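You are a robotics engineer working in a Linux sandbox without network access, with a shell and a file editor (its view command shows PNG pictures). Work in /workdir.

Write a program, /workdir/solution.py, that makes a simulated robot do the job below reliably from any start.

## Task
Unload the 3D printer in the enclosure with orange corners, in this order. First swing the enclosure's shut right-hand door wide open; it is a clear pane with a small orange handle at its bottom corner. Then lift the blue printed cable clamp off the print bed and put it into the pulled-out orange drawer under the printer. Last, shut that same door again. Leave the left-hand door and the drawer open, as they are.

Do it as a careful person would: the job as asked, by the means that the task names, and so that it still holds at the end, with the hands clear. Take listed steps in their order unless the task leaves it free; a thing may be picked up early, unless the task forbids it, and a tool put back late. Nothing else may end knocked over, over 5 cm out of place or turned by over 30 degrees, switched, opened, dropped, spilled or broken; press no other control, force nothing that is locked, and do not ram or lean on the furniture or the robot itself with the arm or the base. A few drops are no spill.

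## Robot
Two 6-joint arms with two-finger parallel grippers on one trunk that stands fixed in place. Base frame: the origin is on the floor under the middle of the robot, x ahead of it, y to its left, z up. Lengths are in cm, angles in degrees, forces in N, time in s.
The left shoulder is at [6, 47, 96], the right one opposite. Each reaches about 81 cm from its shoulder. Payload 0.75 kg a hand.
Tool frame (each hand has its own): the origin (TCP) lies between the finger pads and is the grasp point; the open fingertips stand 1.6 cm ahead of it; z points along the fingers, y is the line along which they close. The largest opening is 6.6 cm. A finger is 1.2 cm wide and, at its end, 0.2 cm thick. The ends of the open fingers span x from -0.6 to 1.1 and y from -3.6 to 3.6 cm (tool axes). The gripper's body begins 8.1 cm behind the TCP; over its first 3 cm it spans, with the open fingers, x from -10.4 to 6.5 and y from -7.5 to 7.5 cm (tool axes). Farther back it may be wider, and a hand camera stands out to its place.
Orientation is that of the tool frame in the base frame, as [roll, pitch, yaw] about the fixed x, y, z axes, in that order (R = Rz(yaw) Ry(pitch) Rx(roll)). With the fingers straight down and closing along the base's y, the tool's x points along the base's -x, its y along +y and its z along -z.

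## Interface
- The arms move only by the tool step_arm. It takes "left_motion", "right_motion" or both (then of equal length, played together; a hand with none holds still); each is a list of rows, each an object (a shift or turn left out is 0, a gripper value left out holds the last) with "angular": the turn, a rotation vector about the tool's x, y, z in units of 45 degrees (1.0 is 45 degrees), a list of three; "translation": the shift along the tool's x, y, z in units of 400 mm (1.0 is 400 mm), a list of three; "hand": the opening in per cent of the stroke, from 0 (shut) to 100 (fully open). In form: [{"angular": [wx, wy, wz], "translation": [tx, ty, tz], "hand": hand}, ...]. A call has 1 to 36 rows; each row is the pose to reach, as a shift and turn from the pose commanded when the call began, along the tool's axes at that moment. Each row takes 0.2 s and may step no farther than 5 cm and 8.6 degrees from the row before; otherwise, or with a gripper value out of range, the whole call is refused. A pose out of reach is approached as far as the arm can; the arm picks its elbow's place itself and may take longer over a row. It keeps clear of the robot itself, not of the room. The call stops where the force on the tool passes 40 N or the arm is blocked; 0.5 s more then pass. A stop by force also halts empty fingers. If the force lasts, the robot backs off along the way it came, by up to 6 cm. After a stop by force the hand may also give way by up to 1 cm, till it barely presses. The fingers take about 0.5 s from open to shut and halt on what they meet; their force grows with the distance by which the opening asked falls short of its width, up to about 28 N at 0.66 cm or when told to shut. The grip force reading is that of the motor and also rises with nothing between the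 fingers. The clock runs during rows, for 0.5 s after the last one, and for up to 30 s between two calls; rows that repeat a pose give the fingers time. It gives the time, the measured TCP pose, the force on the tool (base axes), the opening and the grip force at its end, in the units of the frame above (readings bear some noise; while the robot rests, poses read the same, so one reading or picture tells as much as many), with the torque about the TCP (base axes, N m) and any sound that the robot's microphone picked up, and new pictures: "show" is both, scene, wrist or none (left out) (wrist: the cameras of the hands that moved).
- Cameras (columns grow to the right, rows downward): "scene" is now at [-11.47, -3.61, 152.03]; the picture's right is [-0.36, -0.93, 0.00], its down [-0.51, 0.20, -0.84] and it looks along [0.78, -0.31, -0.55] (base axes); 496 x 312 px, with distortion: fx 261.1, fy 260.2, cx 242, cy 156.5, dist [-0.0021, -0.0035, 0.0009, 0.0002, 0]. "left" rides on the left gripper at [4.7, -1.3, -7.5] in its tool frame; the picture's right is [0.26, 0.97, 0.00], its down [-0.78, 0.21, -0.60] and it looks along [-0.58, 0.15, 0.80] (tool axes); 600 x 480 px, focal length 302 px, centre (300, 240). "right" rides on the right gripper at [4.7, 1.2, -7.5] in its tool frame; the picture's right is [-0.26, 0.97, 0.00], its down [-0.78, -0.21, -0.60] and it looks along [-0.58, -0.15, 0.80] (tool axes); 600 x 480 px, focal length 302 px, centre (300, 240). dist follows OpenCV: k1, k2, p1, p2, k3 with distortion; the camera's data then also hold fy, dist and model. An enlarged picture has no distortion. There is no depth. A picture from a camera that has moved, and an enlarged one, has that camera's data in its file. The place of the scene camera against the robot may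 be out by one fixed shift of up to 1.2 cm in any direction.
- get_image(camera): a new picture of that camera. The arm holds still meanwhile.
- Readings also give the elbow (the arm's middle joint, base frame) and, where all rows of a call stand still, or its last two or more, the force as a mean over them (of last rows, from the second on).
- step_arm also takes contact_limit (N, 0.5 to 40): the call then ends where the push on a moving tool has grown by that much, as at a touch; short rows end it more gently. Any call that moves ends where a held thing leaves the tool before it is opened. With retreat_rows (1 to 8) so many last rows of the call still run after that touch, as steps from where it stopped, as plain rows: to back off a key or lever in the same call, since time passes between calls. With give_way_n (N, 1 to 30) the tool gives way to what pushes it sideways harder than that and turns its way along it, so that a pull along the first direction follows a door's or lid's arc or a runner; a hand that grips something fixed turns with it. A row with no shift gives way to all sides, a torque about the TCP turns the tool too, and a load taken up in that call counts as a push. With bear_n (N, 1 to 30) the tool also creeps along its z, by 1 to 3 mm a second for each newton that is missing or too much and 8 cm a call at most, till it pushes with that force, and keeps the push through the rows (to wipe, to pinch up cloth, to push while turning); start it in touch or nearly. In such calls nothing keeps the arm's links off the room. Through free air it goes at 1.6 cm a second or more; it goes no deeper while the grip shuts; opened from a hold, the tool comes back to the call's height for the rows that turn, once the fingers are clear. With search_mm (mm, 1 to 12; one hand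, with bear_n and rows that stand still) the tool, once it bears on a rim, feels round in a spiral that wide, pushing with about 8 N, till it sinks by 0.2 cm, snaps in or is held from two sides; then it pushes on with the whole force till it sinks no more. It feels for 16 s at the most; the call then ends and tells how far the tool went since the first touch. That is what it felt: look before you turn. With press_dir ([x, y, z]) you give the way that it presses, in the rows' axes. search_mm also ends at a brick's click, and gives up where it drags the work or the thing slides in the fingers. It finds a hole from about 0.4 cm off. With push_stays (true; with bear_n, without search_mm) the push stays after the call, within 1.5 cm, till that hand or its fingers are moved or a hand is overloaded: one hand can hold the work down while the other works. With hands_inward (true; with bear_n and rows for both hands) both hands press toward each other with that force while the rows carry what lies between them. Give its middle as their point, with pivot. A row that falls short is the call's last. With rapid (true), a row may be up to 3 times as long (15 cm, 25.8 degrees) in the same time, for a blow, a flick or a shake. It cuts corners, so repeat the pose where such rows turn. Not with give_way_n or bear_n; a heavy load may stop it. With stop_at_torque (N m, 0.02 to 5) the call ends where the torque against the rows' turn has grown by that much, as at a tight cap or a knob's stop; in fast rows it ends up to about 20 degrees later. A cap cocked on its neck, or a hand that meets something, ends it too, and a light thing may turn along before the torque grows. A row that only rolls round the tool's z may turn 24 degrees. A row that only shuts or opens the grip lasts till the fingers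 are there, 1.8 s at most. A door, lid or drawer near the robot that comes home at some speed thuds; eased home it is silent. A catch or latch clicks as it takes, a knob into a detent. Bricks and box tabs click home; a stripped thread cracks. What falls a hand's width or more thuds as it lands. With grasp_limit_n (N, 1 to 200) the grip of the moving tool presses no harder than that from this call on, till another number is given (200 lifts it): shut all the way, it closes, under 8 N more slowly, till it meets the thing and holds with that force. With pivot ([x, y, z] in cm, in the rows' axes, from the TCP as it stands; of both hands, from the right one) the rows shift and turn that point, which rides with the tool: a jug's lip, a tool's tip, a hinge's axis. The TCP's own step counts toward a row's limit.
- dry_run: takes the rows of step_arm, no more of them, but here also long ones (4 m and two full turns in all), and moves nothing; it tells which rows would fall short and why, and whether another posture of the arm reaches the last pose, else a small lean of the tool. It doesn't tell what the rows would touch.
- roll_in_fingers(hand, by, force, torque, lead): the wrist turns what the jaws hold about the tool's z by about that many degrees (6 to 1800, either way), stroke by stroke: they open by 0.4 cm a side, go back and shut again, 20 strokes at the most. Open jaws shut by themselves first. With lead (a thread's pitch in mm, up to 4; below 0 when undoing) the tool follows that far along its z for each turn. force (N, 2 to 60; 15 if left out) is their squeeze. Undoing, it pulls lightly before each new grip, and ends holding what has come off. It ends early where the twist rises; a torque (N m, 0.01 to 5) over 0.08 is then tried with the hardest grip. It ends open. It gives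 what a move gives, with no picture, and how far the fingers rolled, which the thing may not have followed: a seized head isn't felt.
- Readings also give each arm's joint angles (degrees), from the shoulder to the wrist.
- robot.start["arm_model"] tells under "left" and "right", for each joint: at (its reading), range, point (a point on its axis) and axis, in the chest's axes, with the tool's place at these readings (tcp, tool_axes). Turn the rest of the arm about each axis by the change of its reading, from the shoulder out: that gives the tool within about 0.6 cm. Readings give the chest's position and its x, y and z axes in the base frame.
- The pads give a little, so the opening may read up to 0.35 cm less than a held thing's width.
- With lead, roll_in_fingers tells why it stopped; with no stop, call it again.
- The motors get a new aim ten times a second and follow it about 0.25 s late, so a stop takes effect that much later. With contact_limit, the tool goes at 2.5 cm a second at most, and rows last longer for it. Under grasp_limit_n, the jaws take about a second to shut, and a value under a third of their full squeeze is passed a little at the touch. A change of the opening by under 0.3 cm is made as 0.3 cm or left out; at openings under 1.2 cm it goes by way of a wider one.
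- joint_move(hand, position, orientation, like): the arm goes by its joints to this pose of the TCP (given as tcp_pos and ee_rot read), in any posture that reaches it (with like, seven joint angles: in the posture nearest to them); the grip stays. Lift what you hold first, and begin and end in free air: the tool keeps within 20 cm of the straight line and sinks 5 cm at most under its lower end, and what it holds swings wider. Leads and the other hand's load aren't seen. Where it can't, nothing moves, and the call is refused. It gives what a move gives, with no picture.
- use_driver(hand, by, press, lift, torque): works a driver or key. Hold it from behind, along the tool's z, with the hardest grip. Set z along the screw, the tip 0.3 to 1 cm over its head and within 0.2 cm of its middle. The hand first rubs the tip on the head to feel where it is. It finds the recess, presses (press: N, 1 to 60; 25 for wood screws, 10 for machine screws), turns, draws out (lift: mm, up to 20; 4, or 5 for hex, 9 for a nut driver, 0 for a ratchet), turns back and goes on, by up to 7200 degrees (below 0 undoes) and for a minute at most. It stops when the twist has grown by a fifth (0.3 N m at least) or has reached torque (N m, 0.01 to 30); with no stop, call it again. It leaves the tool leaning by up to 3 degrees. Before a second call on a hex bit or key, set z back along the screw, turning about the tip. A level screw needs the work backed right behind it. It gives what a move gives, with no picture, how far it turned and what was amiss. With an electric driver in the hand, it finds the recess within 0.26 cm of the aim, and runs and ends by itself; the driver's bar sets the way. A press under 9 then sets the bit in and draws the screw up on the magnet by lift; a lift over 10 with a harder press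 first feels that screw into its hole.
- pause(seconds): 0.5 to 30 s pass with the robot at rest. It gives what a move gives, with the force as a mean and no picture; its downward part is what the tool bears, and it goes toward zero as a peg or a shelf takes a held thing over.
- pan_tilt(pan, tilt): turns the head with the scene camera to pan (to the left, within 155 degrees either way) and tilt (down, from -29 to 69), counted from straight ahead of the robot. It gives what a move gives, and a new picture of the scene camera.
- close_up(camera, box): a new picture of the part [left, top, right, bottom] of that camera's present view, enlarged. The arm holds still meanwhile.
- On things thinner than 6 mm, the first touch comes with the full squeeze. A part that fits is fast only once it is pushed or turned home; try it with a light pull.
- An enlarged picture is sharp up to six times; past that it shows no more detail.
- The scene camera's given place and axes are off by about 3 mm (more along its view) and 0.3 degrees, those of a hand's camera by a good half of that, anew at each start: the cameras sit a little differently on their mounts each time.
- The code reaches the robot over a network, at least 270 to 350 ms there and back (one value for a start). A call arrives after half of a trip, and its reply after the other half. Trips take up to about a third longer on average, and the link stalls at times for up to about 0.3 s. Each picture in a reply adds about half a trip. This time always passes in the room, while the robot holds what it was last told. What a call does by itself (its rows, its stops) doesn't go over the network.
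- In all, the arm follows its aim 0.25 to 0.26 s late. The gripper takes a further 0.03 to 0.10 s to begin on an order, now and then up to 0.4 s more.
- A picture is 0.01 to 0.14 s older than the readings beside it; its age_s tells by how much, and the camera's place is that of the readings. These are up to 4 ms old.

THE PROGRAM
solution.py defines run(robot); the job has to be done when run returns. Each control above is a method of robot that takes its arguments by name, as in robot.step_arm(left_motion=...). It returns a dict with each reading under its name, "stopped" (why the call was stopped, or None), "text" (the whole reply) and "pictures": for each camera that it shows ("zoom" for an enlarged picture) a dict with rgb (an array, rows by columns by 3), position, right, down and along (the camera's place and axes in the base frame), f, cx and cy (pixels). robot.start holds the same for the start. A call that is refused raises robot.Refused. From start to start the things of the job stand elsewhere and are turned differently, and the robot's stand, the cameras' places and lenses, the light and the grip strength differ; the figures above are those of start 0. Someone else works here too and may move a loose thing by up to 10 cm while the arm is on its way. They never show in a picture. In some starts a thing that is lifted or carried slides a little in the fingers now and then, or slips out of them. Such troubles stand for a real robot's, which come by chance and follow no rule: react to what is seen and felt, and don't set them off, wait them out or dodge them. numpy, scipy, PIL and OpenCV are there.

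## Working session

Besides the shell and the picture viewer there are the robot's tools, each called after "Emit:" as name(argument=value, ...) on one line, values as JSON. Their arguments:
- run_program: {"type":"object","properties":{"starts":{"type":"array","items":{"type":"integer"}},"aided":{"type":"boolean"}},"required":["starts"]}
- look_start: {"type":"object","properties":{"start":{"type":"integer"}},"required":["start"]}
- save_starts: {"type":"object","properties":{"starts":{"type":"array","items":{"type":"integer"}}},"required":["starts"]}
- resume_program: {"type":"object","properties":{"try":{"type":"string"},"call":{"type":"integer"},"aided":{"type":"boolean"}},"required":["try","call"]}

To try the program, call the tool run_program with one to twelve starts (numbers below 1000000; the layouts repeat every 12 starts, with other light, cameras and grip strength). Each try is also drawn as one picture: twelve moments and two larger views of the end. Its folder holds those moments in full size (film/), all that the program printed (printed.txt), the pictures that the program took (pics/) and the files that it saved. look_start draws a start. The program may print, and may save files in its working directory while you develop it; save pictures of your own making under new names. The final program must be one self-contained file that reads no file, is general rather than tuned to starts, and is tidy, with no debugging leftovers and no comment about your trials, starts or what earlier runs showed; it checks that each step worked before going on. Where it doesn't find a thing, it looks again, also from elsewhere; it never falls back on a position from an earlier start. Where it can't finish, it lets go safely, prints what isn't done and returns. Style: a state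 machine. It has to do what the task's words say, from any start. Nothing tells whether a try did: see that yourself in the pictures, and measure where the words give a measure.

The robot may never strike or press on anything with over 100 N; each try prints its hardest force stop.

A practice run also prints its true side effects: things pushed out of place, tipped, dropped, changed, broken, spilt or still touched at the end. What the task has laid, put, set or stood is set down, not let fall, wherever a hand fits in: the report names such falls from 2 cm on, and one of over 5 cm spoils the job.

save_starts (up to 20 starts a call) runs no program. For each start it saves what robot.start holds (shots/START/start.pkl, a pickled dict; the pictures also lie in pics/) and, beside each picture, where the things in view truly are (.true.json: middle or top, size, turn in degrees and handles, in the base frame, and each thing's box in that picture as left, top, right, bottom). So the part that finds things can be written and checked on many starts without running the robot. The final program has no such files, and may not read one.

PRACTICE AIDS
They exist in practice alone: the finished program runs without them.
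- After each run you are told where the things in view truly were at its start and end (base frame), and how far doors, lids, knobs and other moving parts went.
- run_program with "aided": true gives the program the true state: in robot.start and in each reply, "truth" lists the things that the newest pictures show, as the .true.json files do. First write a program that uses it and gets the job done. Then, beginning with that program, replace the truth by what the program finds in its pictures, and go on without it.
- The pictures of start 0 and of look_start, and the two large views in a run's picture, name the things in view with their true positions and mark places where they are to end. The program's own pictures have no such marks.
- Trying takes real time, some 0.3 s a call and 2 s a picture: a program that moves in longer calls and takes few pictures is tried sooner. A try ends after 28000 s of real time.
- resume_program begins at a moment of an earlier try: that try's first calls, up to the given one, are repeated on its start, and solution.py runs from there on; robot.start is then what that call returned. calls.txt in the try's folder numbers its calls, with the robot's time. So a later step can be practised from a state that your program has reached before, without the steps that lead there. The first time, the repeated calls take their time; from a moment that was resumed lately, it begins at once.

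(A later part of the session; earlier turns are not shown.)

View /workdir/tmp/a.png

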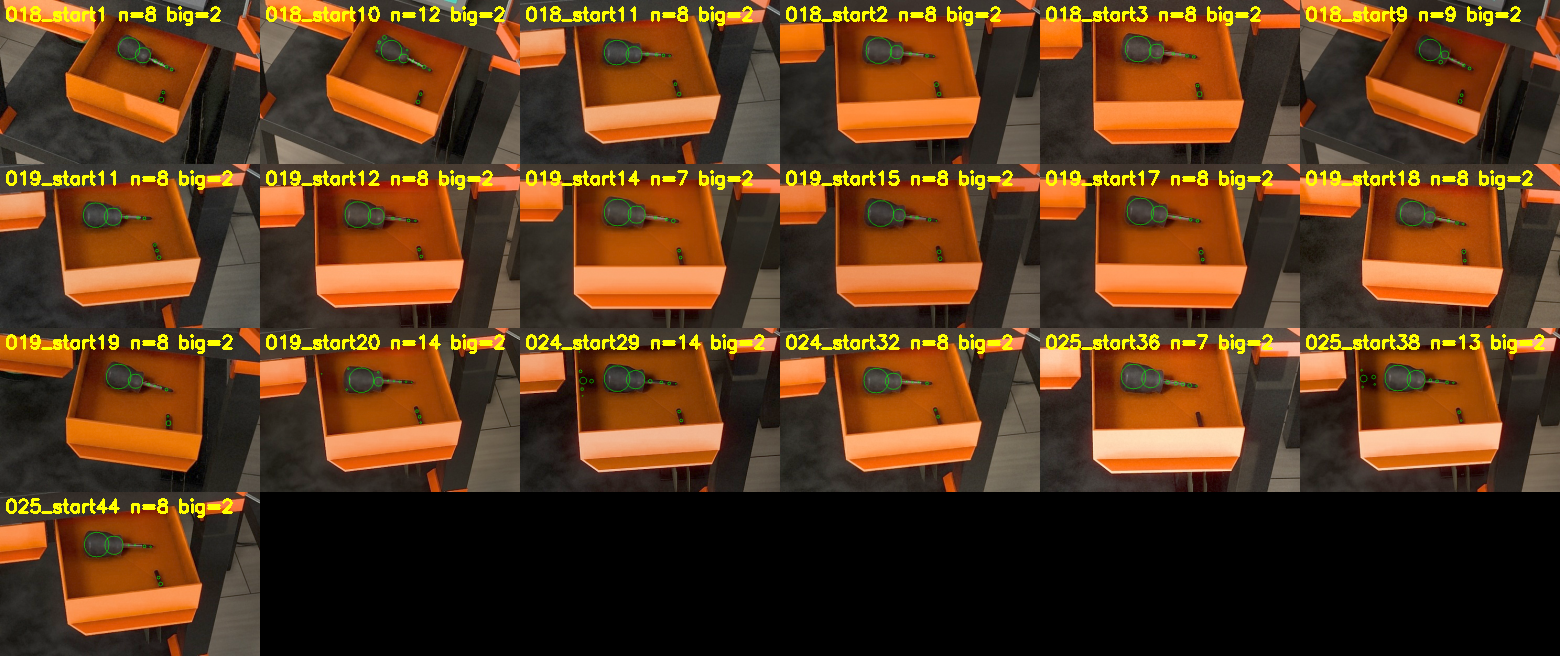

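Emit:
run_program(starts=[176,103,170,134,117,145,189,124], aided=true)

```text
start 176: the program ran to its end; ended at 313 s after 110 calls; force stops 1, the hardest at 40 N; side effects: none; picture: runs/029_start176/film.png
truly, at the start (base frame, cm): orange enclosure right door middle [44.4, -13.9, 114.6], turned to 0.0 degrees (shut 0.0, open 130.0); blue cable clamp middle [58.7, -0.5, 100.5], turned 58.0 degrees; orange tool drawer middle [40.3, -12.4, 84.0], slid to 13.0 (shut 0.0, open 16.0); orange enclosure left door middle [34.1, 22.4, 114.6], turned to 105.0 degrees (shut 0.0, open 130.0); black enclosure left door middle [39.3, -56.1, 123.0], turned to 99.0 degrees (shut 0.0, open 130.0); orange enclosure power button middle [44.0, 22.7, 97.9], slid to -0.0 (shut 0.0, open 0.3); black enclosure power button middle [48.6, -55.0, 102.6], slid to -0.0 (shut 0.0, open 0.3); hex key middle [36.0, -12.2, 83.3], turned -86.0 degrees; pink nozzle label middle [51.4, -52.4, 136.6], turned -90.0 degrees; stubby screwdriver middle [42.5, -12.2, 84.7], turned -95.0 degrees; orange enclosure printer dial middle [47.7, 3.4, 96.9], turned to -50.0 degrees (shut -50.0, open 50.0); textured steel sheet middle [60.2, -5.1, 99.5], turned -90.0 degrees; orange enclosure print bed middle [61.0, -5.1, 98.9], slid to -15.0 (shut -15.0, open 5.0); filament feed tube middle [70.3, -20.2, 129.8]; orange enclosure print head middle [70.8, -12.8, 125.2], slid to 7.8 (shut -11.0, open 11.0)
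truly, at the end (base frame, cm): orange enclosure right door middle [44.4, -13.9, 114.6], turned to -0.0 degrees (shut 0.0, open 130.0); blue cable clamp middle [37.8, -10.9, 84.0], turned 17.0 degrees; orange tool drawer middle [40.3, -12.4, 84.0], slid to 13.0 (shut 0.0, open 16.0); black enclosure left door middle [39.3, -56.1, 123.0], turned to 99.0 degrees (shut 0.0, open 130.0); orange enclosure left door middle [34.1, 22.4, 114.6], turned to 105.0 degrees (shut 0.0, open 130.0); black enclosure power button middle [48.6, -55.0, 102.6], slid to -0.0 (shut 0.0, open 0.3); orange enclosure power button middle [44.0, 22.7, 97.9], slid to -0.0 (shut 0.0, open 0.3); print spatula middle [52.3, -51.1, 85.2], turned -90.0 degrees
truly, parts that move: orange enclosure right door turns from 0 (shut) to 130 (open) degrees: 0 at the start, 0 to 130 on the way, -0 at the end; orange tool drawer slides from 0 (shut) to 160 (open) mm: 130 at the start, 130 to 130 on the way, 130 at the end; orange enclosure left door turns from 0 (shut) to 130 (open) degrees: 105 at the start, 105 to 105 on the way, 105 at the end; black enclosure left door turns from 0 (shut) to 130 (open) degrees: 99 at the start, 99 to 99 on the way, 99 at the end; orange enclosure power button slides from 0 (shut) to 3 (open) mm: -0 at the start, -0 to -0 on the way, -0 at the end; black enclosure power button slides from 0 (shut) to 3 (open) mm: -0 at the start, -0 to -0 on the way, -0 at the end; orange enclosure printer dial turns from -50 (shut) to 50 (open) degrees: -50 at the start, -50 to -50 on the way, -50 at the end; orange enclosure print bed slides from -150 (shut) to 50 (open) mm: -150 at the start, -150 to -150 on the way, -150 at the end
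50 Setback in PULL_DOOR: the right arm stopped in row 1 (right hand): the force on the tool passed its limit at 40 N (the readings are from after the stop); the commanded pose is now the measured one
312 Done: the clamp is in the drawer and the door is shut.

start 103: the program ran to its end; ended at 274 s after 91 calls; force stops 0; side effects: none; picture: runs/029_start103/film.png
truly, at the start (base frame, cm): orange enclosure right door middle [49.4, 1.1, 114.6], turned to 0.0 degrees (shut 0.0, open 130.0); blue cable clamp middle [60.2, 11.7, 100.5], turned 26.0 degrees; orange tool drawer middle [45.3, 2.6, 84.0], slid to 13.0 (shut 0.0, open 16.0); orange enclosure left door middle [39.1, 37.4, 114.6], turned to 105.0 degrees (shut 0.0, open 130.0); orange enclosure printer dial middle [52.7, 18.4, 96.9], turned to -50.0 degrees (shut -50.0, open 50.0); orange enclosure printer stop key middle [52.1, 6.2, 95.8], slid to -0.0 (shut 0.0, open 0.2); orange enclosure printer start key middle [53.6, 6.2, 97.4], slid to -0.0 (shut 0.0, open 0.2); black enclosure left door middle [44.3, -41.1, 123.0], turned to 99.0 degrees (shut 0.0, open 130.0); hex key middle [41.0, 2.8, 83.3], turned -86.0 degrees; orange enclosure power button middle [49.0, 37.7, 97.9], slid to -0.0 (shut 0.0, open 0.3); stubby screwdriver middle [47.5, 2.8, 84.7], turned -95.0 degrees; black enclosure power button middle [53.6, -40.0, 102.6], slid to -0.0 (shut 0.0, open 0.3); textured steel sheet middle [65.2, 9.9, 99.5], turned -90.0 degrees; orange enclosure print bed middle [66.0, 9.9, 98.9], slid to -15.0 (shut -15.0, open 5.0); pink nozzle label middle [56.4, -37.4, 136.6], turned -90.0 degrees
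truly, at the end (base frame, cm): orange enclosure right door middle [49.4, 1.1, 114.6], turned to 0.0 degrees (shut 0.0, open 130.0); blue cable clamp middle [43.5, 1.5, 84.0], turned 21.0 degrees; orange tool drawer middle [45.1, 2.6, 84.0], slid to 13.23 (shut 0.0, open 16.0); orange enclosure left door middle [39.1, 37.4, 114.6], turned to 105.0 degrees (shut 0.0, open 130.0); black enclosure left door middle [44.3, -41.1, 123.0], turned to 99.0 degrees (shut 0.0, open 130.0); orange enclosure power button middle [49.0, 37.7, 97.9], slid to -0.0 (shut 0.0, open 0.3); black enclosure power button middle [53.6, -40.0, 102.6], slid to -0.0 (shut 0.0, open 0.3); black enclosure printer dial middle [56.8, -59.8, 101.4], turned to -50.0 degrees (shut -50.0, open 50.0); pink nozzle label middle [56.4, -37.4, 136.6], turned -90.0 degrees
truly, parts that move: orange enclosure right door turns from 0 (shut) to 130 (open) degrees: 0 at the start, 0 to 126.6 on the way, 0 at the end; orange tool drawer slides from 0 (shut) to 160 (open) mm: 130 at the start, 130 to 132.3 on the way, 132.3 at the end; orange enclosure left door turns from 0 (shut) to 130 (open) degrees: 105 at the start, 105 to 105 on the way, 105 at the end; orange enclosure printer dial turns from -50 (shut) to 50 (open) degrees: -50 at the start, -50 to -50 on the way, -50 at the end; orange enclosure printer stop key slides from 0 (shut) to 2 (open) mm: -0 at the start, -0 to -0 on the way, -0 at the end; orange enclosure printer start key slides from 0 (shut) to 2 (open) mm: -0 at the start, -0 to -0 on the way, -0 at the end; black enclosure left door turns from 0 (shut) to 130 (open) degrees: 99 at the start, 99 to 99 on the way, 99 at the end; orange enclosure power button slides from 0 (shut) to 3 (open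) mm: -0 at the start, -0 to -0 on the way, -0 at the end
274 Done: the clamp is in the drawer and the door is shut.

start 170: the program ran to its end; ended at 245 s after 90 calls; force stops 0; side effects: none; picture: runs/029_start170/film.png
truly, at the start (base frame, cm): orange enclosure right door middle [49.4, -8.9, 114.6], turned to 0.0 degrees (shut 0.0, open 130.0); blue cable clamp middle [58.0, 8.4, 100.5], turned -108.0 degrees; orange tool drawer middle [45.3, -7.4, 84.0], slid to 13.0 (shut 0.0, open 16.0); orange enclosure left door middle [39.1, 27.4, 114.6], turned to 105.0 degrees (shut 0.0, open 130.0); orange enclosure power button middle [49.0, 27.7, 97.9], slid to -0.0 (shut 0.0, open 0.3); orange enclosure printer stop key middle [52.1, -3.8, 95.8], slid to -0.0 (shut 0.0, open 0.2); orange enclosure printer start key middle [53.6, -3.8, 97.4], slid to -0.0 (shut 0.0, open 0.2); hex key middle [41.0, -7.2, 83.3], turned -86.0 degrees; stubby screwdriver middle [47.5, -7.2, 84.7], turned -95.0 degrees; orange enclosure printer dial middle [52.7, 8.4, 96.9], turned to -50.0 degrees (shut -50.0, open 50.0); black enclosure left door middle [44.3, -51.1, 123.0], turned to 99.0 degrees (shut 0.0, open 130.0)
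truly, at the end (base frame, cm): orange enclosure right door middle [49.4, -8.9, 114.6], turned to -0.0 degrees (shut 0.0, open 130.0); blue cable clamp middle [43.3, -7.0, 84.0], turned -163.0 degrees; orange tool drawer middle [45.0, -7.4, 84.0], slid to 13.3 (shut 0.0, open 16.0); black enclosure left door middle [44.3, -51.1, 123.0], turned to 99.0 degrees (shut 0.0, open 130.0); orange enclosure left door middle [39.1, 27.4, 114.6], turned to 105.0 degrees (shut 0.0, open 130.0); black enclosure power button middle [53.6, -50.0, 102.6], slid to -0.0 (shut 0.0, open 0.3); orange enclosure power button middle [49.0, 27.7, 97.9], slid to -0.0 (shut 0.0, open 0.3); pink nozzle label middle [56.4, -47.4, 136.6], turned -90.0 degrees; black enclosure printer dial middle [56.9, -69.8, 101.4], turned to -50.0 degrees (shut -50.0, open 50.0)
truly, parts that move: orange enclosure right door turns from 0 (shut) to 130 (open) degrees: 0 at the start, 0 to 127.1 on the way, -0 at the end; orange tool drawer slides from 0 (shut) to 160 (open) mm: 130 at the start, 130 to 133 on the way, 133 at the end; orange enclosure left door turns from 0 (shut) to 130 (open) degrees: 105 at the start, 105 to 105 on the way, 105 at the end; orange enclosure power button slides from 0 (shut) to 3 (open) mm: -0 at the start, -0 to -0 on the way, -0 at the end; orange enclosure printer stop key slides from 0 (shut) to 2 (open) mm: -0 at the start, -0 to -0 on the way, -0 at the end; orange enclosure printer start key slides from 0 (shut) to 2 (open) mm: -0 at the start, -0 to -0 on the way, -0 at the end; orange enclosure printer dial turns from -50 (shut) to 50 (open) degrees: -50 at the start, -50 to -50 on the way, -50 at the end; black enclosure left door turns from 0 (shut) to 130 (open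) degrees: 99 at the start, 99 to 99 on the way, 99 at the end
244 Done: the clamp is in the drawer and the door is shut.

start 134: the program ran to its end; ended at 235 s after 85 calls; force stops 0; side effects: none; picture: runs/029_start134/film.png
truly, at the start (base frame, cm): orange enclosure right door middle [49.4, -8.9, 114.6], turned to 0.0 degrees (shut 0.0, open 130.0); blue cable clamp middle [58.0, 8.4, 100.5], turned -108.0 degrees; orange tool drawer middle [45.3, -7.4, 84.0], slid to 13.0 (shut 0.0, open 16.0); orange enclosure left door middle [39.1, 27.4, 114.6], turned to 105.0 degrees (shut 0.0, open 130.0); orange enclosure power button middle [49.0, 27.7, 97.9], slid to -0.0 (shut 0.0, open 0.3); hex key middle [41.0, -7.2, 83.3], turned -86.0 degrees; black enclosure left door middle [44.3, -51.1, 123.0], turned to 99.0 degrees (shut 0.0, open 130.0); stubby screwdriver middle [47.5, -7.2, 84.7], turned -95.0 degrees; orange enclosure printer dial middle [52.7, 8.4, 96.9], turned to -50.0 degrees (shut -50.0, open 50.0); black enclosure power button middle [53.6, -50.0, 102.6], slid to -0.0 (shut 0.0, open 0.3); textured steel sheet middle [65.2, -0.1, 99.5], turned -90.0 degrees; orange enclosure print bed middle [66.0, -0.1, 98.9], slid to -15.0 (shut -15.0, open 5.0); pink nozzle label middle [56.4, -47.4, 136.6], turned -90.0 degrees
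truly, at the end (base frame, cm): orange enclosure right door middle [49.4, -8.9, 114.6], turned to -0.0 degrees (shut 0.0, open 130.0); blue cable clamp middle [42.8, -6.7, 84.0], turned -163.0 degrees; orange tool drawer middle [45.2, -7.4, 84.0], slid to 13.14 (shut 0.0, open 16.0); black enclosure left door middle [44.3, -51.1, 123.0], turned to 99.0 degrees (shut 0.0, open 130.0); orange enclosure left door middle [39.1, 27.4, 114.6], turned to 105.0 degrees (shut 0.0, open 130.0); black enclosure power button middle [53.6, -50.0, 102.6], slid to -0.0 (shut 0.0, open 0.3); orange enclosure power button middle [49.0, 27.7, 97.9], slid to -0.0 (shut 0.0, open 0.3); pink nozzle label middle [56.4, -47.4, 136.6], turned -90.0 degrees; black enclosure printer dial middle [56.9, -69.8, 101.4], turned to -50.0 degrees (shut -50.0, open 50.0)
truly, parts that move: orange enclosure right door turns from 0 (shut) to 130 (open) degrees: 0 at the start, 0 to 127.5 on the way, -0 at the end; orange tool drawer slides from 0 (shut) to 160 (open) mm: 130 at the start, 130 to 131.4 on the way, 131.4 at the end; orange enclosure left door turns from 0 (shut) to 130 (open) degrees: 105 at the start, 105 to 105 on the way, 105 at the end; orange enclosure power button slides from 0 (shut) to 3 (open) mm: -0 at the start, -0 to -0 on the way, -0 at the end; black enclosure left door turns from 0 (shut) to 130 (open) degrees: 99 at the start, 99 to 99 on the way, 99 at the end; orange enclosure printer dial turns from -50 (shut) to 50 (open) degrees: -50 at the start, -50 to -50 on the way, -50 at the end; black enclosure power button slides from 0 (shut) to 3 (open) mm: -0 at the start, -0 to -0 on the way, -0 at the end; orange enclosure print bed slides from -150 (shut) to 50 (open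) mm: -150 at the start, -150 to -150 on the way, -150 at the end
234 Done: the clamp is in the drawer and the door is shut.

start 117: the program ran to its end; ended at 286 s after 104 calls; force stops 2, the hardest at 40 N; side effects: none; picture: runs/029_start117/film.png
truly, at the start (base frame, cm): orange enclosure right door middle [44.4, 16.1, 114.6], turned to 0.0 degrees (shut 0.0, open 130.0); blue cable clamp middle [58.8, 21.7, 100.5], turned -77.0 degrees; orange tool drawer middle [40.3, 17.6, 84.0], slid to 13.0 (shut 0.0, open 16.0); black enclosure left door middle [39.3, -26.1, 123.0], turned to 99.0 degrees (shut 0.0, open 130.0); orange enclosure left door middle [34.1, 52.4, 114.6], turned to 105.0 degrees (shut 0.0, open 130.0); black enclosure right door middle [49.0, -62.0, 123.0], turned to 0.0 degrees (shut 0.0, open 130.0); black enclosure printer dial middle [51.9, -44.8, 101.4], turned to -50.0 degrees (shut -50.0, open 50.0); orange enclosure printer dial middle [47.7, 33.4, 96.9], turned to -50.0 degrees (shut -50.0, open 50.0); orange enclosure printer start key middle [48.6, 21.2, 97.4], slid to -0.0 (shut 0.0, open 0.2); orange enclosure printer stop key middle [47.1, 21.2, 95.8], slid to -0.0 (shut 0.0, open 0.2); black enclosure printer stop key middle [51.3, -57.0, 100.3], slid to -0.0 (shut 0.0, open 0.2); black enclosure printer start key middle [52.8, -57.0, 101.9], slid to -0.0 (shut 0.0, open 0.2); black enclosure power button middle [48.6, -25.0, 102.6], slid to -0.0 (shut 0.0, open 0.3); orange enclosure power button middle [44.0, 52.7, 97.9], slid to -0.0 (shut 0.0, open 0.3); textured steel sheet middle [60.2, 24.9, 99.5], turned -90.0 degrees; orange enclosure print bed middle [61.0, 24.9, 98.9], slid to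 -15.0 (shut -15.0, open 5.0)
truly, at the end (base frame, cm): orange enclosure right door middle [44.4, 16.1, 114.6], turned to -0.0 degrees (shut 0.0, open 130.0); blue cable clamp middle [38.2, 16.7, 84.0], turned -153.0 degrees; orange tool drawer middle [40.3, 17.6, 84.0], slid to 13.0 (shut 0.0, open 16.0); orange enclosure left door middle [34.1, 52.4, 114.6], turned to 105.0 degrees (shut 0.0, open 130.0); orange enclosure power button middle [44.0, 52.7, 97.9], slid to -0.0 (shut 0.0, open 0.3); black enclosure left door middle [39.3, -26.1, 123.0], turned to 99.0 degrees (shut 0.0, open 130.0); black enclosure printer dial middle [51.9, -44.8, 101.4], turned to -50.0 degrees (shut -50.0, open 50.0); orange enclosure printer dial middle [47.7, 33.4, 96.9], turned to -50.0 degrees (shut -50.0, open 50.0); black enclosure right door middle [49.0, -62.0, 123.0], turned to 0.0 degrees (shut 0.0, open 130.0); black enclosure printer stop key middle [51.3, -57.0, 100.3], slid to -0.0 (shut 0.0, open 0.2); black enclosure printer start key middle [52.8, -57.0, 101.9], slid to -0.0 (shut 0.0, open 0.2); black enclosure power button middle [48.6, -25.0, 102.6], slid to -0.0 (shut 0.0, open 0.3); hex key middle [36.0, 17.8, 83.3], turned -86.0 degrees; orange nozzle drawer middle [53.3, 35.5, 84.0], slid to 0.0 (shut 0.0, open 16.0)
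truly, parts that move: orange enclosure right door turns from 0 (shut) to 130 (open) degrees: 0 at the start, 0 to 128.5 on the way, -0 at the end; orange tool drawer slides from 0 (shut) to 160 (open) mm: 130 at the start, 130 to 130 on the way, 130 at the end; black enclosure left door turns from 0 (shut) to 130 (open) degrees: 99 at the start, 99 to 99 on the way, 99 at the end; orange enclosure left door turns from 0 (shut) to 130 (open) degrees: 105 at the start, 105 to 105 on the way, 105 at the end; black enclosure right door turns from 0 (shut) to 130 (open) degrees: 0 at the start, 0 to 0 on the way, 0 at the end; black enclosure printer dial turns from -50 (shut) to 50 (open) degrees: -50 at the start, -50 to -50 on the way, -50 at the end; orange enclosure printer dial turns from -50 (shut) to 50 (open) degrees: -50 at the start, -50 to -50 on the way, -50 at the end; orange enclosure printer start key slides from 0 (shut) to 2 (open) mm: -0 at the start, -0 to -0 on the way, -0 at the end
128 Setback in PICK_CLAMP: the clamp is no longer where it was
285 Done: the clamp is in the drawer and the door is shut.

start 145: the program ran to its end; ended at 161 s after 76 calls; force stops 5, the hardest at 40 N; side effects: none; picture: runs/029_start145/film.png
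truly, at the start (base frame, cm): orange enclosure right door middle [49.4, 21.1, 114.6], turned to 0.0 degrees (shut 0.0, open 130.0); blue cable clamp middle [63.2, 23.1, 100.5], turned -140.0 degrees; orange tool drawer middle [45.3, 22.6, 84.0], slid to 13.0 (shut 0.0, open 16.0); orange enclosure left door middle [39.1, 57.4, 114.6], turned to 105.0 degrees (shut 0.0, open 130.0); black enclosure right door middle [54.0, -57.0, 123.0], turned to 0.0 degrees (shut 0.0, open 130.0); black enclosure left door middle [44.3, -21.1, 123.0], turned to 99.0 degrees (shut 0.0, open 130.0); black enclosure printer stop key middle [56.3, -52.0, 100.3], slid to -0.0 (shut 0.0, open 0.2); black enclosure printer dial middle [56.9, -39.8, 101.4], turned to -50.0 degrees (shut -50.0, open 50.0); black enclosure printer start key middle [57.8, -52.0, 101.9], slid to -0.0 (shut 0.0, open 0.2); orange enclosure printer dial middle [52.7, 38.4, 96.9], turned to -50.0 degrees (shut -50.0, open 50.0); orange enclosure printer start key middle [53.6, 26.2, 97.4], slid to -0.0 (shut 0.0, open 0.2); orange enclosure printer stop key middle [52.1, 26.2, 95.8], slid to -0.0 (shut 0.0, open 0.2); orange enclosure power button middle [49.0, 57.7, 97.9], slid to -0.0 (shut 0.0, open 0.3); black enclosure power button middle [53.6, -20.0, 102.6], slid to -0.0 (shut 0.0, open 0.3); hex key middle [41.0, 22.8, 83.3], turned -86.0 degrees; stubby screwdriver middle [47.5, 22.8, 84.7], turned -95.0 degrees
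truly, at the end (base frame, cm): orange enclosure right door middle [49.4, 21.1, 114.6], turned to -0.0 degrees (shut 0.0, open 130.0); blue cable clamp middle [63.2, 23.1, 100.5], turned -140.0 degrees; orange tool drawer middle [45.3, 22.6, 84.0], slid to 13.0 (shut 0.0, open 16.0); orange enclosure left door middle [39.1, 57.4, 114.6], turned to 105.0 degrees (shut 0.0, open 130.0); orange enclosure power button middle [49.0, 57.7, 97.9], slid to -0.0 (shut 0.0, open 0.3); black enclosure left door middle [44.3, -21.1, 123.0], turned to 99.0 degrees (shut 0.0, open 130.0); black enclosure right door middle [54.0, -57.0, 123.0], turned to 0.0 degrees (shut 0.0, open 130.0); orange enclosure printer dial middle [52.7, 38.4, 96.9], turned to -50.0 degrees (shut -50.0, open 50.0); black enclosure printer stop key middle [56.3, -52.0, 100.3], slid to -0.0 (shut 0.0, open 0.2); black enclosure printer dial middle [56.9, -39.8, 101.4], turned to -50.0 degrees (shut -50.0, open 50.0); black enclosure printer start key middle [57.8, -52.0, 101.9], slid to -0.0 (shut 0.0, open 0.2); orange enclosure printer stop key middle [52.1, 26.2, 95.8], slid to -0.0 (shut 0.0, open 0.2); orange enclosure printer start key middle [53.6, 26.2, 97.4], slid to -0.0 (shut 0.0, open 0.2); black enclosure power button middle [53.6, -20.0, 102.6], slid to -0.0 (shut 0.0, open 0.3); hex key middle [41.0, 22.8, 83.3], turned -86.0 degrees
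truly, parts that move: orange enclosure right door turns from 0 (shut) to 130 (open) degrees: 0 at the start, 0 to 0 on the way, -0 at the end; orange tool drawer slides from 0 (shut) to 160 (open) mm: 130 at the start, 130 to 130 on the way, 130 at the end; orange enclosure left door turns from 0 (shut) to 130 (open) degrees: 105 at the start, 105 to 105 on the way, 105 at the end; black enclosure right door turns from 0 (shut) to 130 (open) degrees: 0 at the start, 0 to 0 on the way, 0 at the end; black enclosure left door turns from 0 (shut) to 130 (open) degrees: 99 at the start, 99 to 99 on the way, 99 at the end; black enclosure printer stop key slides from 0 (shut) to 2 (open) mm: -0 at the start, -0 to -0 on the way, -0 at the end; black enclosure printer dial turns from -50 (shut) to 50 (open) degrees: -50 at the start, -50 to -50 on the way, -50 at the end; black enclosure printer start key slides from 0 (shut) to 2 (open) mm: -0 at the start, -0 to -0 on the way, -0 at the end
31 Setback in PULL_DOOR: the left arm stopped in row 3 (left hand): the force on the tool passed its limit at 40 N (the readings are from after the stop); the commanded pose is now the measured one
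59 Setback in PULL_DOOR: the left arm stopped in row 3 (left hand): the force on the tool passed its limit at 40 N (the readings are from after the stop); the commanded pose is now the measured one
88 Setback in PULL_DOOR: the left arm stopped in row 3 (left hand): the force on the tool passed its limit at 40 N (the readings are from after the stop); the commanded pose is now the measured one
117 Setback in PULL_DOOR: the left arm stopped in row 3 (left hand): the force on the tool passed its limit at 40 N (the readings are from after the stop); the commanded pose is now the measured one
146 Setback in PULL_DOOR: the left arm stopped in row 3 (left hand): the force on the tool passed its limit at 40 N (the readings are from after the stop); the commanded pose is now the measured one
161 Not done: opening the door wide, stowing the clamp, shutting the door

start 189: the program ran to its end; ended at 250 s after 91 calls; force stops 0; side effects: none; picture: runs/029_start189/film.png
truly, at the start (base frame, cm): orange enclosure right door middle [44.4, 16.1, 114.6], turned to 0.0 degrees (shut 0.0, open 130.0); blue cable clamp middle [58.8, 21.7, 100.5], turned -77.0 degrees; orange tool drawer middle [40.3, 17.6, 84.0], slid to 13.0 (shut 0.0, open 16.0); black enclosure left door middle [39.3, -26.1, 123.0], turned to 99.0 degrees (shut 0.0, open 130.0); black enclosure right door middle [49.0, -62.0, 123.0], turned to 0.0 degrees (shut 0.0, open 130.0); black enclosure printer dial middle [51.9, -44.8, 101.4], turned to -50.0 degrees (shut -50.0, open 50.0); black enclosure printer stop key middle [51.3, -57.0, 100.3], slid to -0.0 (shut 0.0, open 0.2); orange enclosure printer start key middle [48.6, 21.2, 97.4], slid to -0.0 (shut 0.0, open 0.2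); orange enclosure printer stop key middle [47.1, 21.2, 95.8], slid to -0.0 (shut 0.0, open 0.2); black enclosure printer start key middle [52.8, -57.0, 101.9], slid to -0.0 (shut 0.0, open 0.2); orange enclosure printer dial middle [47.7, 33.4, 96.9], turned to -50.0 degrees (shut -50.0, open 50.0); orange enclosure left door middle [34.1, 52.4, 114.6], turned to 105.0 degrees (shut 0.0, open 130.0); black enclosure power button middle [48.6, -25.0, 102.6], slid to -0.0 (shut 0.0, open 0.3); hex key middle [36.0, 17.8, 83.3], turned -86.0 degrees; stubby screwdriver middle [42.5, 17.8, 84.7], turned -95.0 degrees; textured steel sheet middle [60.2, 24.9, 99.5], turned -90.0 degrees
truly, at the end (base frame, cm): orange enclosure right door middle [44.4, 16.1, 114.6], turned to -0.0 degrees (shut 0.0, open 130.0); blue cable clamp middle [38.2, 16.6, 84.0], turned -154.0 degrees; orange tool drawer middle [40.3, 17.6, 84.0], slid to 13.0 (shut 0.0, open 16.0); orange enclosure left door middle [34.1, 52.4, 114.6], turned to 105.0 degrees (shut 0.0, open 130.0); orange enclosure power button middle [44.0, 52.7, 97.9], slid to -0.0 (shut 0.0, open 0.3); black enclosure left door middle [39.3, -26.1, 123.0], turned to 99.0 degrees (shut 0.0, open 130.0); black enclosure printer dial middle [51.9, -44.8, 101.4], turned to -50.0 degrees (shut -50.0, open 50.0); orange enclosure printer dial middle [47.7, 33.4, 96.9], turned to -50.0 degrees (shut -50.0, open 50.0); black enclosure right door middle [49.0, -62.0, 123.0], turned to 0.0 degrees (shut 0.0, open 130.0); black enclosure printer stop key middle [51.3, -57.0, 100.3], slid to -0.0 (shut 0.0, open 0.2); black enclosure printer start key middle [52.8, -57.0, 101.9], slid to -0.0 (shut 0.0, open 0.2); black enclosure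 power button middle [48.6, -25.0, 102.6], slid to -0.0 (shut 0.0, open 0.3); hex key middle [36.0, 17.8, 83.3], turned -86.0 degrees; orange nozzle drawer middle [53.3, 35.5, 84.0], slid to 0.0 (shut 0.0, open 16.0); stubby screwdriver middle [42.5, 17.8, 84.7], turned -95.0 degrees
truly, parts that move: orange enclosure right door turns from 0 (shut) to 130 (open) degrees: 0 at the start, 0 to 129.2 on the way, -0 at the end; orange tool drawer slides from 0 (shut) to 160 (open) mm: 130 at the start, 130 to 130 on the way, 130 at the end; black enclosure left door turns from 0 (shut) to 130 (open) degrees: 99 at the start, 99 to 99 on the way, 99 at the end; black enclosure right door turns from 0 (shut) to 130 (open) degrees: 0 at the start, 0 to 0 on the way, 0 at the end; black enclosure printer dial turns from -50 (shut) to 50 (open) degrees: -50 at the start, -50 to -50 on the way, -50 at the end; black enclosure printer stop key slides from 0 (shut) to 2 (open) mm: -0 at the start, -0 to -0 on the way, -0 at the end; orange enclosure printer start key slides from 0 (shut) to 2 (open) mm: -0 at the start, -0 to -0 on the way, -0 at the end; orange enclosure printer stop key slides from 0 (shut) to 2 (open) mm: -0 at the start, -0 to -0 on the way, -0 at the end
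250 Done: the clamp is in the drawer and the door is shut.

start 124: the program ran to its end; ended at 270 s after 98 calls; force stops 0; side effects: none; picture: runs/029_start124/film.png
truly, at the start (base frame, cm): orange enclosure right door middle [44.4, 16.1, 114.6], turned to 0.0 degrees (shut 0.0, open 130.0); blue cable clamp middle [61.5, 33.4, 100.5], turned -154.0 degrees; orange tool drawer middle [40.3, 17.6, 84.0], slid to 13.0 (shut 0.0, open 16.0); orange enclosure left door middle [34.1, 52.4, 114.6], turned to 105.0 degrees (shut 0.0, open 130.0); black enclosure left door middle [39.3, -26.1, 123.0], turned to 99.0 degrees (shut 0.0, open 130.0); black enclosure right door middle [49.0, -62.0, 123.0], turned to 0.0 degrees (shut 0.0, open 130.0); black enclosure printer dial middle [51.9, -44.8, 101.4], turned to -50.0 degrees (shut -50.0, open 50.0); orange enclosure printer dial middle [47.7, 33.4, 96.9], turned to -50.0 degrees (shut -50.0, open 50.0); black enclosure printer stop key middle [51.3, -57.0, 100.3], slid to -0.0 (shut 0.0, open 0.2); orange enclosure printer start key middle [48.6, 21.2, 97.4], slid to -0.0 (shut 0.0, open 0.2); black enclosure printer start key middle [52.8, -57.0, 101.9], slid to -0.0 (shut 0.0, open 0.2); orange enclosure printer stop key middle [47.1, 21.2, 95.8], slid to -0.0 (shut 0.0, open 0.2); black enclosure power button middle [48.6, -25.0, 102.6], slid to -0.0 (shut 0.0, open 0.3); orange enclosure power button middle [44.0, 52.7, 97.9], slid to -0.0 (shut 0.0, open 0.3); textured steel sheet middle [60.2, 24.9, 99.5], turned -90.0 degrees; hex key middle [36.0, 17.8, 83.3], turned -86.0 degrees
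truly, at the end (base frame, cm): orange enclosure right door middle [44.4, 16.1, 114.6], turned to 0.0 degrees (shut 0.0, open 130.0); blue cable clamp middle [38.6, 17.2, 84.0], turned -154.0 degrees; orange tool drawer middle [40.3, 17.6, 84.0], slid to 13.0 (shut 0.0, open 16.0); orange enclosure left door middle [34.1, 52.4, 114.6], turned to 105.0 degrees (shut 0.0, open 130.0); orange enclosure power button middle [44.0, 52.7, 97.9], slid to -0.0 (shut 0.0, open 0.3); black enclosure left door middle [39.3, -26.1, 123.0], turned to 99.0 degrees (shut 0.0, open 130.0); black enclosure printer dial middle [51.9, -44.8, 101.4], turned to -50.0 degrees (shut -50.0, open 50.0); black enclosure right door middle [49.0, -62.0, 123.0], turned to 0.0 degrees (shut 0.0, open 130.0); orange enclosure printer dial middle [47.7, 33.4, 96.9], turned to -50.0 degrees (shut -50.0, open 50.0); black enclosure printer stop key middle [51.3, -57.0, 100.3], slid to -0.0 (shut 0.0, open 0.2); black enclosure printer start key middle [52.8, -57.0, 101.9], slid to -0.0 (shut 0.0, open 0.2); black enclosure power button middle [48.6, -25.0, 102.6], slid to -0.0 (shut 0.0, open 0.3); hex key middle [36.0, 17.8, 83.3], turned -86.0 degrees
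truly, parts that move: orange enclosure right door turns from 0 (shut) to 130 (open) degrees: 0 at the start, 0 to 130 on the way, 0 at the end; orange tool drawer slides from 0 (shut) to 160 (open) mm: 130 at the start, 130 to 130 on the way, 130 at the end; orange enclosure left door turns from 0 (shut) to 130 (open) degrees: 105 at the start, 105 to 105 on the way, 105 at the end; black enclosure left door turns from 0 (shut) to 130 (open) degrees: 99 at the start, 99 to 99 on the way, 99 at the end; black enclosure right door turns from 0 (shut) to 130 (open) degrees: 0 at the start, 0 to 0 on the way, 0 at the end; black enclosure printer dial turns from -50 (shut) to 50 (open) degrees: -50 at the start, -50 to -50 on the way, -50 at the end; orange enclosure printer dial turns from -50 (shut) to 50 (open) degrees: -50 at the start, -50 to -50 on the way, -50 at the end; black enclosure printer stop key slides from 0 (shut) to 2 (open) mm: -0 at the start, -0 to -0 on the way, -0 at the end
128 Setback in PICK_CLAMP: the clamp is no longer where it was
270 Done: the clamp is in the drawer and the door is shut.
```

```bash
cd /workdir; sed -n '/PULL_DOOR/,$p' runs/029_start145/log.txt | head -42 | cut -c1-190; echo ...; sed -n '/PULL_DOOR/,/RECOVER/p' runs/029_start176/log.txt | head -34 | cut -c1-190; grep -B2 -A3 STOP runs/029_start117/log.txt | cut -c1-190
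```

```text
    9 == PULL_DOOR  TRUE clamp [13.8 12.7  7.5] yaw -50 tilt 0 door 0.0
    9   swing left [[10.0, 22.0, 90.0, 0.74], [0.0, 22.0, 90.0, 0.74]] 1.85 cpu 0.0
    9   route 2 len 57 gap 5.1 cpu 0.0
   15   l p=[-7.99 19.88 10.01] miss=[ 0.01 -0.12  0.01] e=123 up=1 trim=[-0.   -0.01 -0.02] F=[2. 1. 7.] w=6.6 
   15   fit 7 [-0.05  0.73 -0.29  0.01  1.04  2.4 ] 179 0.89
   15   calib site [50.32 10.11 92.8   0.02] off [-0.2   0.01  0.01 -0.36 -1.61  1.81] mount [-0.01  0.   -0.02  0.01 -0.02 -0.  ] chi 1.3
   18   grip 4.0 -> 3.99 
   18   route 10 len 35 gap 2.5 cpu 0.1
   22   l p=[-6.93 20.49  2.05] miss=[ 0.17 -0.05  0.05] e=136 up=1 trim=[-0.17  0.04 -0.06] F=[ 4. -1.  5.] w=3.99 
   22   fit 8 [ 0.23 -0.42  0.23 -0.52 -2.03 -0.8 ] 210 0.8
   22   calib site [50.16 10.02 92.4  -0.5 ] off [ 0.13  0.18  0.31 -1.69 -2.58  3.15] mount [ 0.08 -0.01 -0.04  0.05 -0.06 -0.03] chi 8.2
   22   grip 4.0 -> 3.99 
   25   l p=[-4.44 20.48  1.39] miss=[-0.05 -0.06 -0.01] e=133 up=1 trim=[-0.12  0.09 -0.05] F=[-11.   7.   4.] w=3.99 
   25   fit 9 [-0.   -0.04 -0.    0.08 -0.16  0.01] 204 0.78
   25   calib site [50.16  9.99 92.37 -0.47] off [ 0.13  0.2   0.34 -1.66 -2.61  3.1 ] mount [ 0.09 -0.02 -0.05  0.06 -0.06 -0.03] chi 9.6
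   28   grip 2.6 -> 2.61 
   30   l p=[-2.93 20.45  1.09] miss=[-0.33 -0.09  0.09] e=130 up=1 trim=[ 0.21  0.17 -0.13] F=[-30.  11.   7.] w=2.58 
   31 STOP stopped in row 3 (left hand): the force on the tool passed its limit at 40 N (the readings are from after the stop); the commanded pose is now the measured one
   31   l p=[-2.95 20.45  1.07] miss=[-0.35 -0.09  0.07] e=130 up=1 trim=[0. 0. 0.] F=[-5. -2.  2.] w=2.64 
   31 PRINT Setback in PULL_DOOR: the left arm stopped in row 3 (left hand): the force on the tool passed its limit at 40 N (the readings are from after the stop); the commanded pose is now 
   31 == RECOVER  TRUE clamp [13.8 12.7  7.5] yaw -50 tilt 0 door -0.0
   33   grip 4.1 -> 4.11 
   36   l p=[-6.67 19.88  3.28] miss=[ 0.01  0.12 -0.27] e=134 up=0 trim=[0. 0. 0.] F=[ 11. -10.  -6.] w=4.14 T
   36   setting 10 0.73
   36   fit 11 [ 0.   -0.    0.    0.   -0.   -0.36] 42 0.78
   36   door 0.0  TRUE clamp [13.8 12.7  7.5] yaw -50 tilt 0 door -0.0
   36   route 7 len 83 gap 3.0 cpu 0.1
   43   l p=[-29.76  36.71  19.56] miss=[ 0.05 -0.05 -0.07] e=115 up=0 trim=[-0.06  0.04  0.07] F=[  2.  -2. -11.] w=4.14 
   43   setting 12 0.98
   43   fit 13 [ 0.   -0.    0.01  0.    0.   -0.72] 49 0.91
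   43   door 0.0  TRUE clamp [13.8 12.7  7.5] yaw -50 tilt 0 door -0.0
   43 == PULL_DOOR  TRUE clamp [13.8 12.7  7.5] yaw -50 tilt 0 door -0.0
   43   swing left [[10.0, 22.0, 90.0, 0.74], [0.0, 22.0, 90.0, 0.74]] 1.85 cpu 0.0
   45   grip 4.0 -> 4.14 
   45   route 2 len 85 gap 2.5 cpu 0.0
   51   l p=[-7.12 20.6   1.91] miss=[-0.02  0.06 -0.09] e=137 up=1 trim=[-0.03 -0.01  0.16] F=[ 2. -3.  7.] w=4.14 
   51   fit 14 [-0.04  0.01 -0.05  0.1  -0.25  0.01] 206 0.77
   51   calib site [50.12 10.02 92.33 -0.47] off [ 0.13  0.23  0.39 -1.65 -2.68  3.04] mount [ 0.12 -0.02 -0.04  0.06 -0.07 -0.04] chi 10.5
   51   grip 4.0 -> 4.14 
   54   l p=[-4.42 20.54  1.34] miss=[-0.02 -0.   -0.06] e=133 up=1 trim=[-0.02 -0.    0.23] F=[-11.   8.   3.] w=4.14 
   54   fit 15 [ 0.01 -0.02  0.    0.04 -0.09 -0.  ] 202 0.78
   54   calib site [50.14 10.01 92.34 -0.46] off [ 0.12  0.21  0.37 -1.71 -2.7   3.09] mount [ 0.11 -0.03 -0.05  0.06 -0.07 -0.04] chi 10.0
...
   10 == PULL_DOOR  TRUE clamp [14.3 24.1  7.5] yaw 148 tilt 0 door 0.0
   10   swing right [[-20.0, 22.0, 90.0, 0.74], [-20.0, 22.0, 90.0, 0.74]] 2.14 cpu 0.1
   10   route 9 len 108 gap 3.2 cpu 0.1
   21   r p=[-8.01 16.04 10.18] miss=[-0.01  0.04  0.18] e=95 up=1 trim=[-0.02 -0.1  -0.1 ] F=[ -5. -12.  -1.] w=6.59 
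   21   fit 7 [ 0.56 -0.36  0.1  -0.02 -0.14 -0.96] 155 0.79
   21   fit 8 [ 0.53 -0.48  0.09  0.4  -0.27 -0.65] 153 0.75
   21   calib site [ 44.57 -24.55  92.8   -0.31] off [ 0.13  0.03  0.03  0.31 -0.53 -0.61] mount [ 0.   -0.01 -0.04  0.    0.   -0.  ] chi 0.4
   24   grip 4.0 -> 4.0 
   24   route 7 len 64 gap 2.5 cpu 0.1
   34   r p=[-7.22 20.57  1.78] miss=[-0.03 -0.32 -0.23] e=73 up=1 trim=[0.   0.18 0.14] F=[0. 2. 5.] w=4.0 
   34   fit 9 [ 0.16 -0.15 -0.14  0.51 -0.63 -0.29] 182 0.76
   34   calib site [ 44.61 -24.63  92.62  -0.25] off [ 0.13 -0.13  0.24  0.58 -0.79 -1.25] mount [-0.03  0.02 -0.11 -0.05 -0.02 -0.02] chi 7.9
   34   grip 4.0 -> 4.0 
   37   r p=[-4.44 21.16  1.53] miss=[0.05 0.27 0.13] e=69 up=1 trim=[-0.05 -0.09  0.02] F=[ -7. -17.   3.] w=4.0 
   38   r p=[-4.44 20.84  1.66] miss=[ 0.05 -0.05  0.25] e=70 up=0 trim=[-0.1  -0.03 -0.06] F=[ 5. 18. -6.] w=4.0 
   40   r p=[-4.33 21.08  1.35] miss=[ 0.16  0.19 -0.06] e=70 up=1 trim=[-0.18 -0.2   0.05] F=[ -6. -18.   3.] w=4.0 
   41   r p=[-4.52 20.78  1.22] miss=[-0.03 -0.1  -0.19] e=70 up=0 trim=[-0.12 -0.07  0.1 ] F=[ 6. 21. -6.] w=4.0 
   41   fit 10 [ 0.03 -0.04 -0.06  0.3  -0.05  0.04] 148 0.73
   41   calib site [ 44.61 -24.67  92.62  -0.22] off [ 0.12 -0.16  0.3   0.58 -0.73 -1.37] mount [-0.03  0.01 -0.13 -0.06 -0.01 -0.01] chi 10.5
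   43   grip 2.6 -> 2.59 
   45   r p=[-2.97 20.98  1.12] miss=[-0.28  0.1   0.12] e=68 up=1 trim=[ 0.15 -0.17 -0.02] F=[-12. -14.   4.] w=2.59 
   46   r p=[-2.96 21.03  1.11] miss=[-0.27  0.14  0.11] e=68 up=1 trim=[ 0.45 -0.27 -0.07] F=[-16. -20.   5.] w=2.59 
   48   r p=[-2.94 21.04  1.1 ] miss=[-0.25  0.15  0.1 ] e=68 up=1 trim=[ 0.72 -0.38 -0.11] F=[-17. -16.   6.] w=2.59 
   49   r p=[-2.97 21.05  1.03] miss=[-0.28  0.17  0.02] e=68 up=1 trim=[ 1.01 -0.55 -0.18] F=[-14.   3.   9.] w=2.66 
   50 STOP stopped in row 1 (right hand): the force on the tool passed its limit at 40 N (the readings are from after the stop); the commanded pose is now the measured one
   50 PRINT Setback in PULL_DOOR: the right arm stopped in row 1 (right hand): the force on the tool passed its limit at 40 N (the readings are from after the stop); the commanded pose is no
   50 == RECOVER  TRUE clamp [14.3 24.1  7.5] yaw 148 tilt 0 door -0.0
   65 == PULL_DOOR  TRUE clamp [14.3 24.1  7.5] yaw 148 tilt 0 door -0.0
   65   swing right [[-20.0, 22.0, 90.0, 0.74], [-20.0, 22.0, 90.0, 0.74]] 2.14 cpu 0.1
   68   grip 4.0 -> 4.03 
   68   route 9 len 148 gap 2.5 cpu 0.2
   77   r p=[-7.08 20.85  1.65] miss=[ 0.12 -0.04 -0.35] e=73 up=1 trim=[-0.   -0.05  0.43] F=[ -7. -18.   2.] w=4.03 
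   77   fit 15 [ 0.03 -0.01 -0.02  0.02 -0.01 -0.04] 184 0.77
   77   calib site [ 44.69 -24.65  92.59  -0.15] off [ 0.09 -0.13  0.25  0.54 -0.85 -1.34] mount [-0.01  0.04 -0.06 -0.06  0.01 -0.  ] chi 11.4
  153   fit 32 [ 0.07  0.14  0.06  0.    0.   -0.57] 50 0.64
  153   clamp [22.1  13.11  6.5  10.37] -> [22.17 13.26  6.56  9.8 ] overlap 0.77 -> 0.79  TRUE clamp [22.  13.1  7.5] yaw 11 tilt 0 door 128.5
  156 STOP stopped in row 3 (left hand): the force on the tool passed its limit at 40 N (the readings are from after the stop); the commanded pose is now the measured one
  156   l p=[18.28 12.27 12.87] miss=[-0.73 -0.44  1.91] e=32 up=0 trim=[0. 0. 0.] F=[-25.  18. -13.] w=4.99 
  158 STOP stopped in row 7 (left hand): the force on the tool passed its limit at 40 N (the readings are from after the stop); the commanded pose is now the measured one
  158   l p=[19.11 12.59 10.08] miss=[ 0.1  -0.12 -0.88] e=37 up=0 trim=[0. 0. 0.] F=[-1. -1.  0.] w=4.99 
  160   l p=[19.11 12.79 10.51] miss=[ 0.1   0.08 -0.44] e=38 up=0 trim=[-0.07 -0.04  0.47] F=[ 30. -22.   9.] w=4.99 
  161   l p=[18.96 12.78 11.18] miss=[-0.05  0.07  0.22] e=37 up=0 trim=[-0.01 -0.08  0.25] F=[ -6.   4. -10.] w=4.99 
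```

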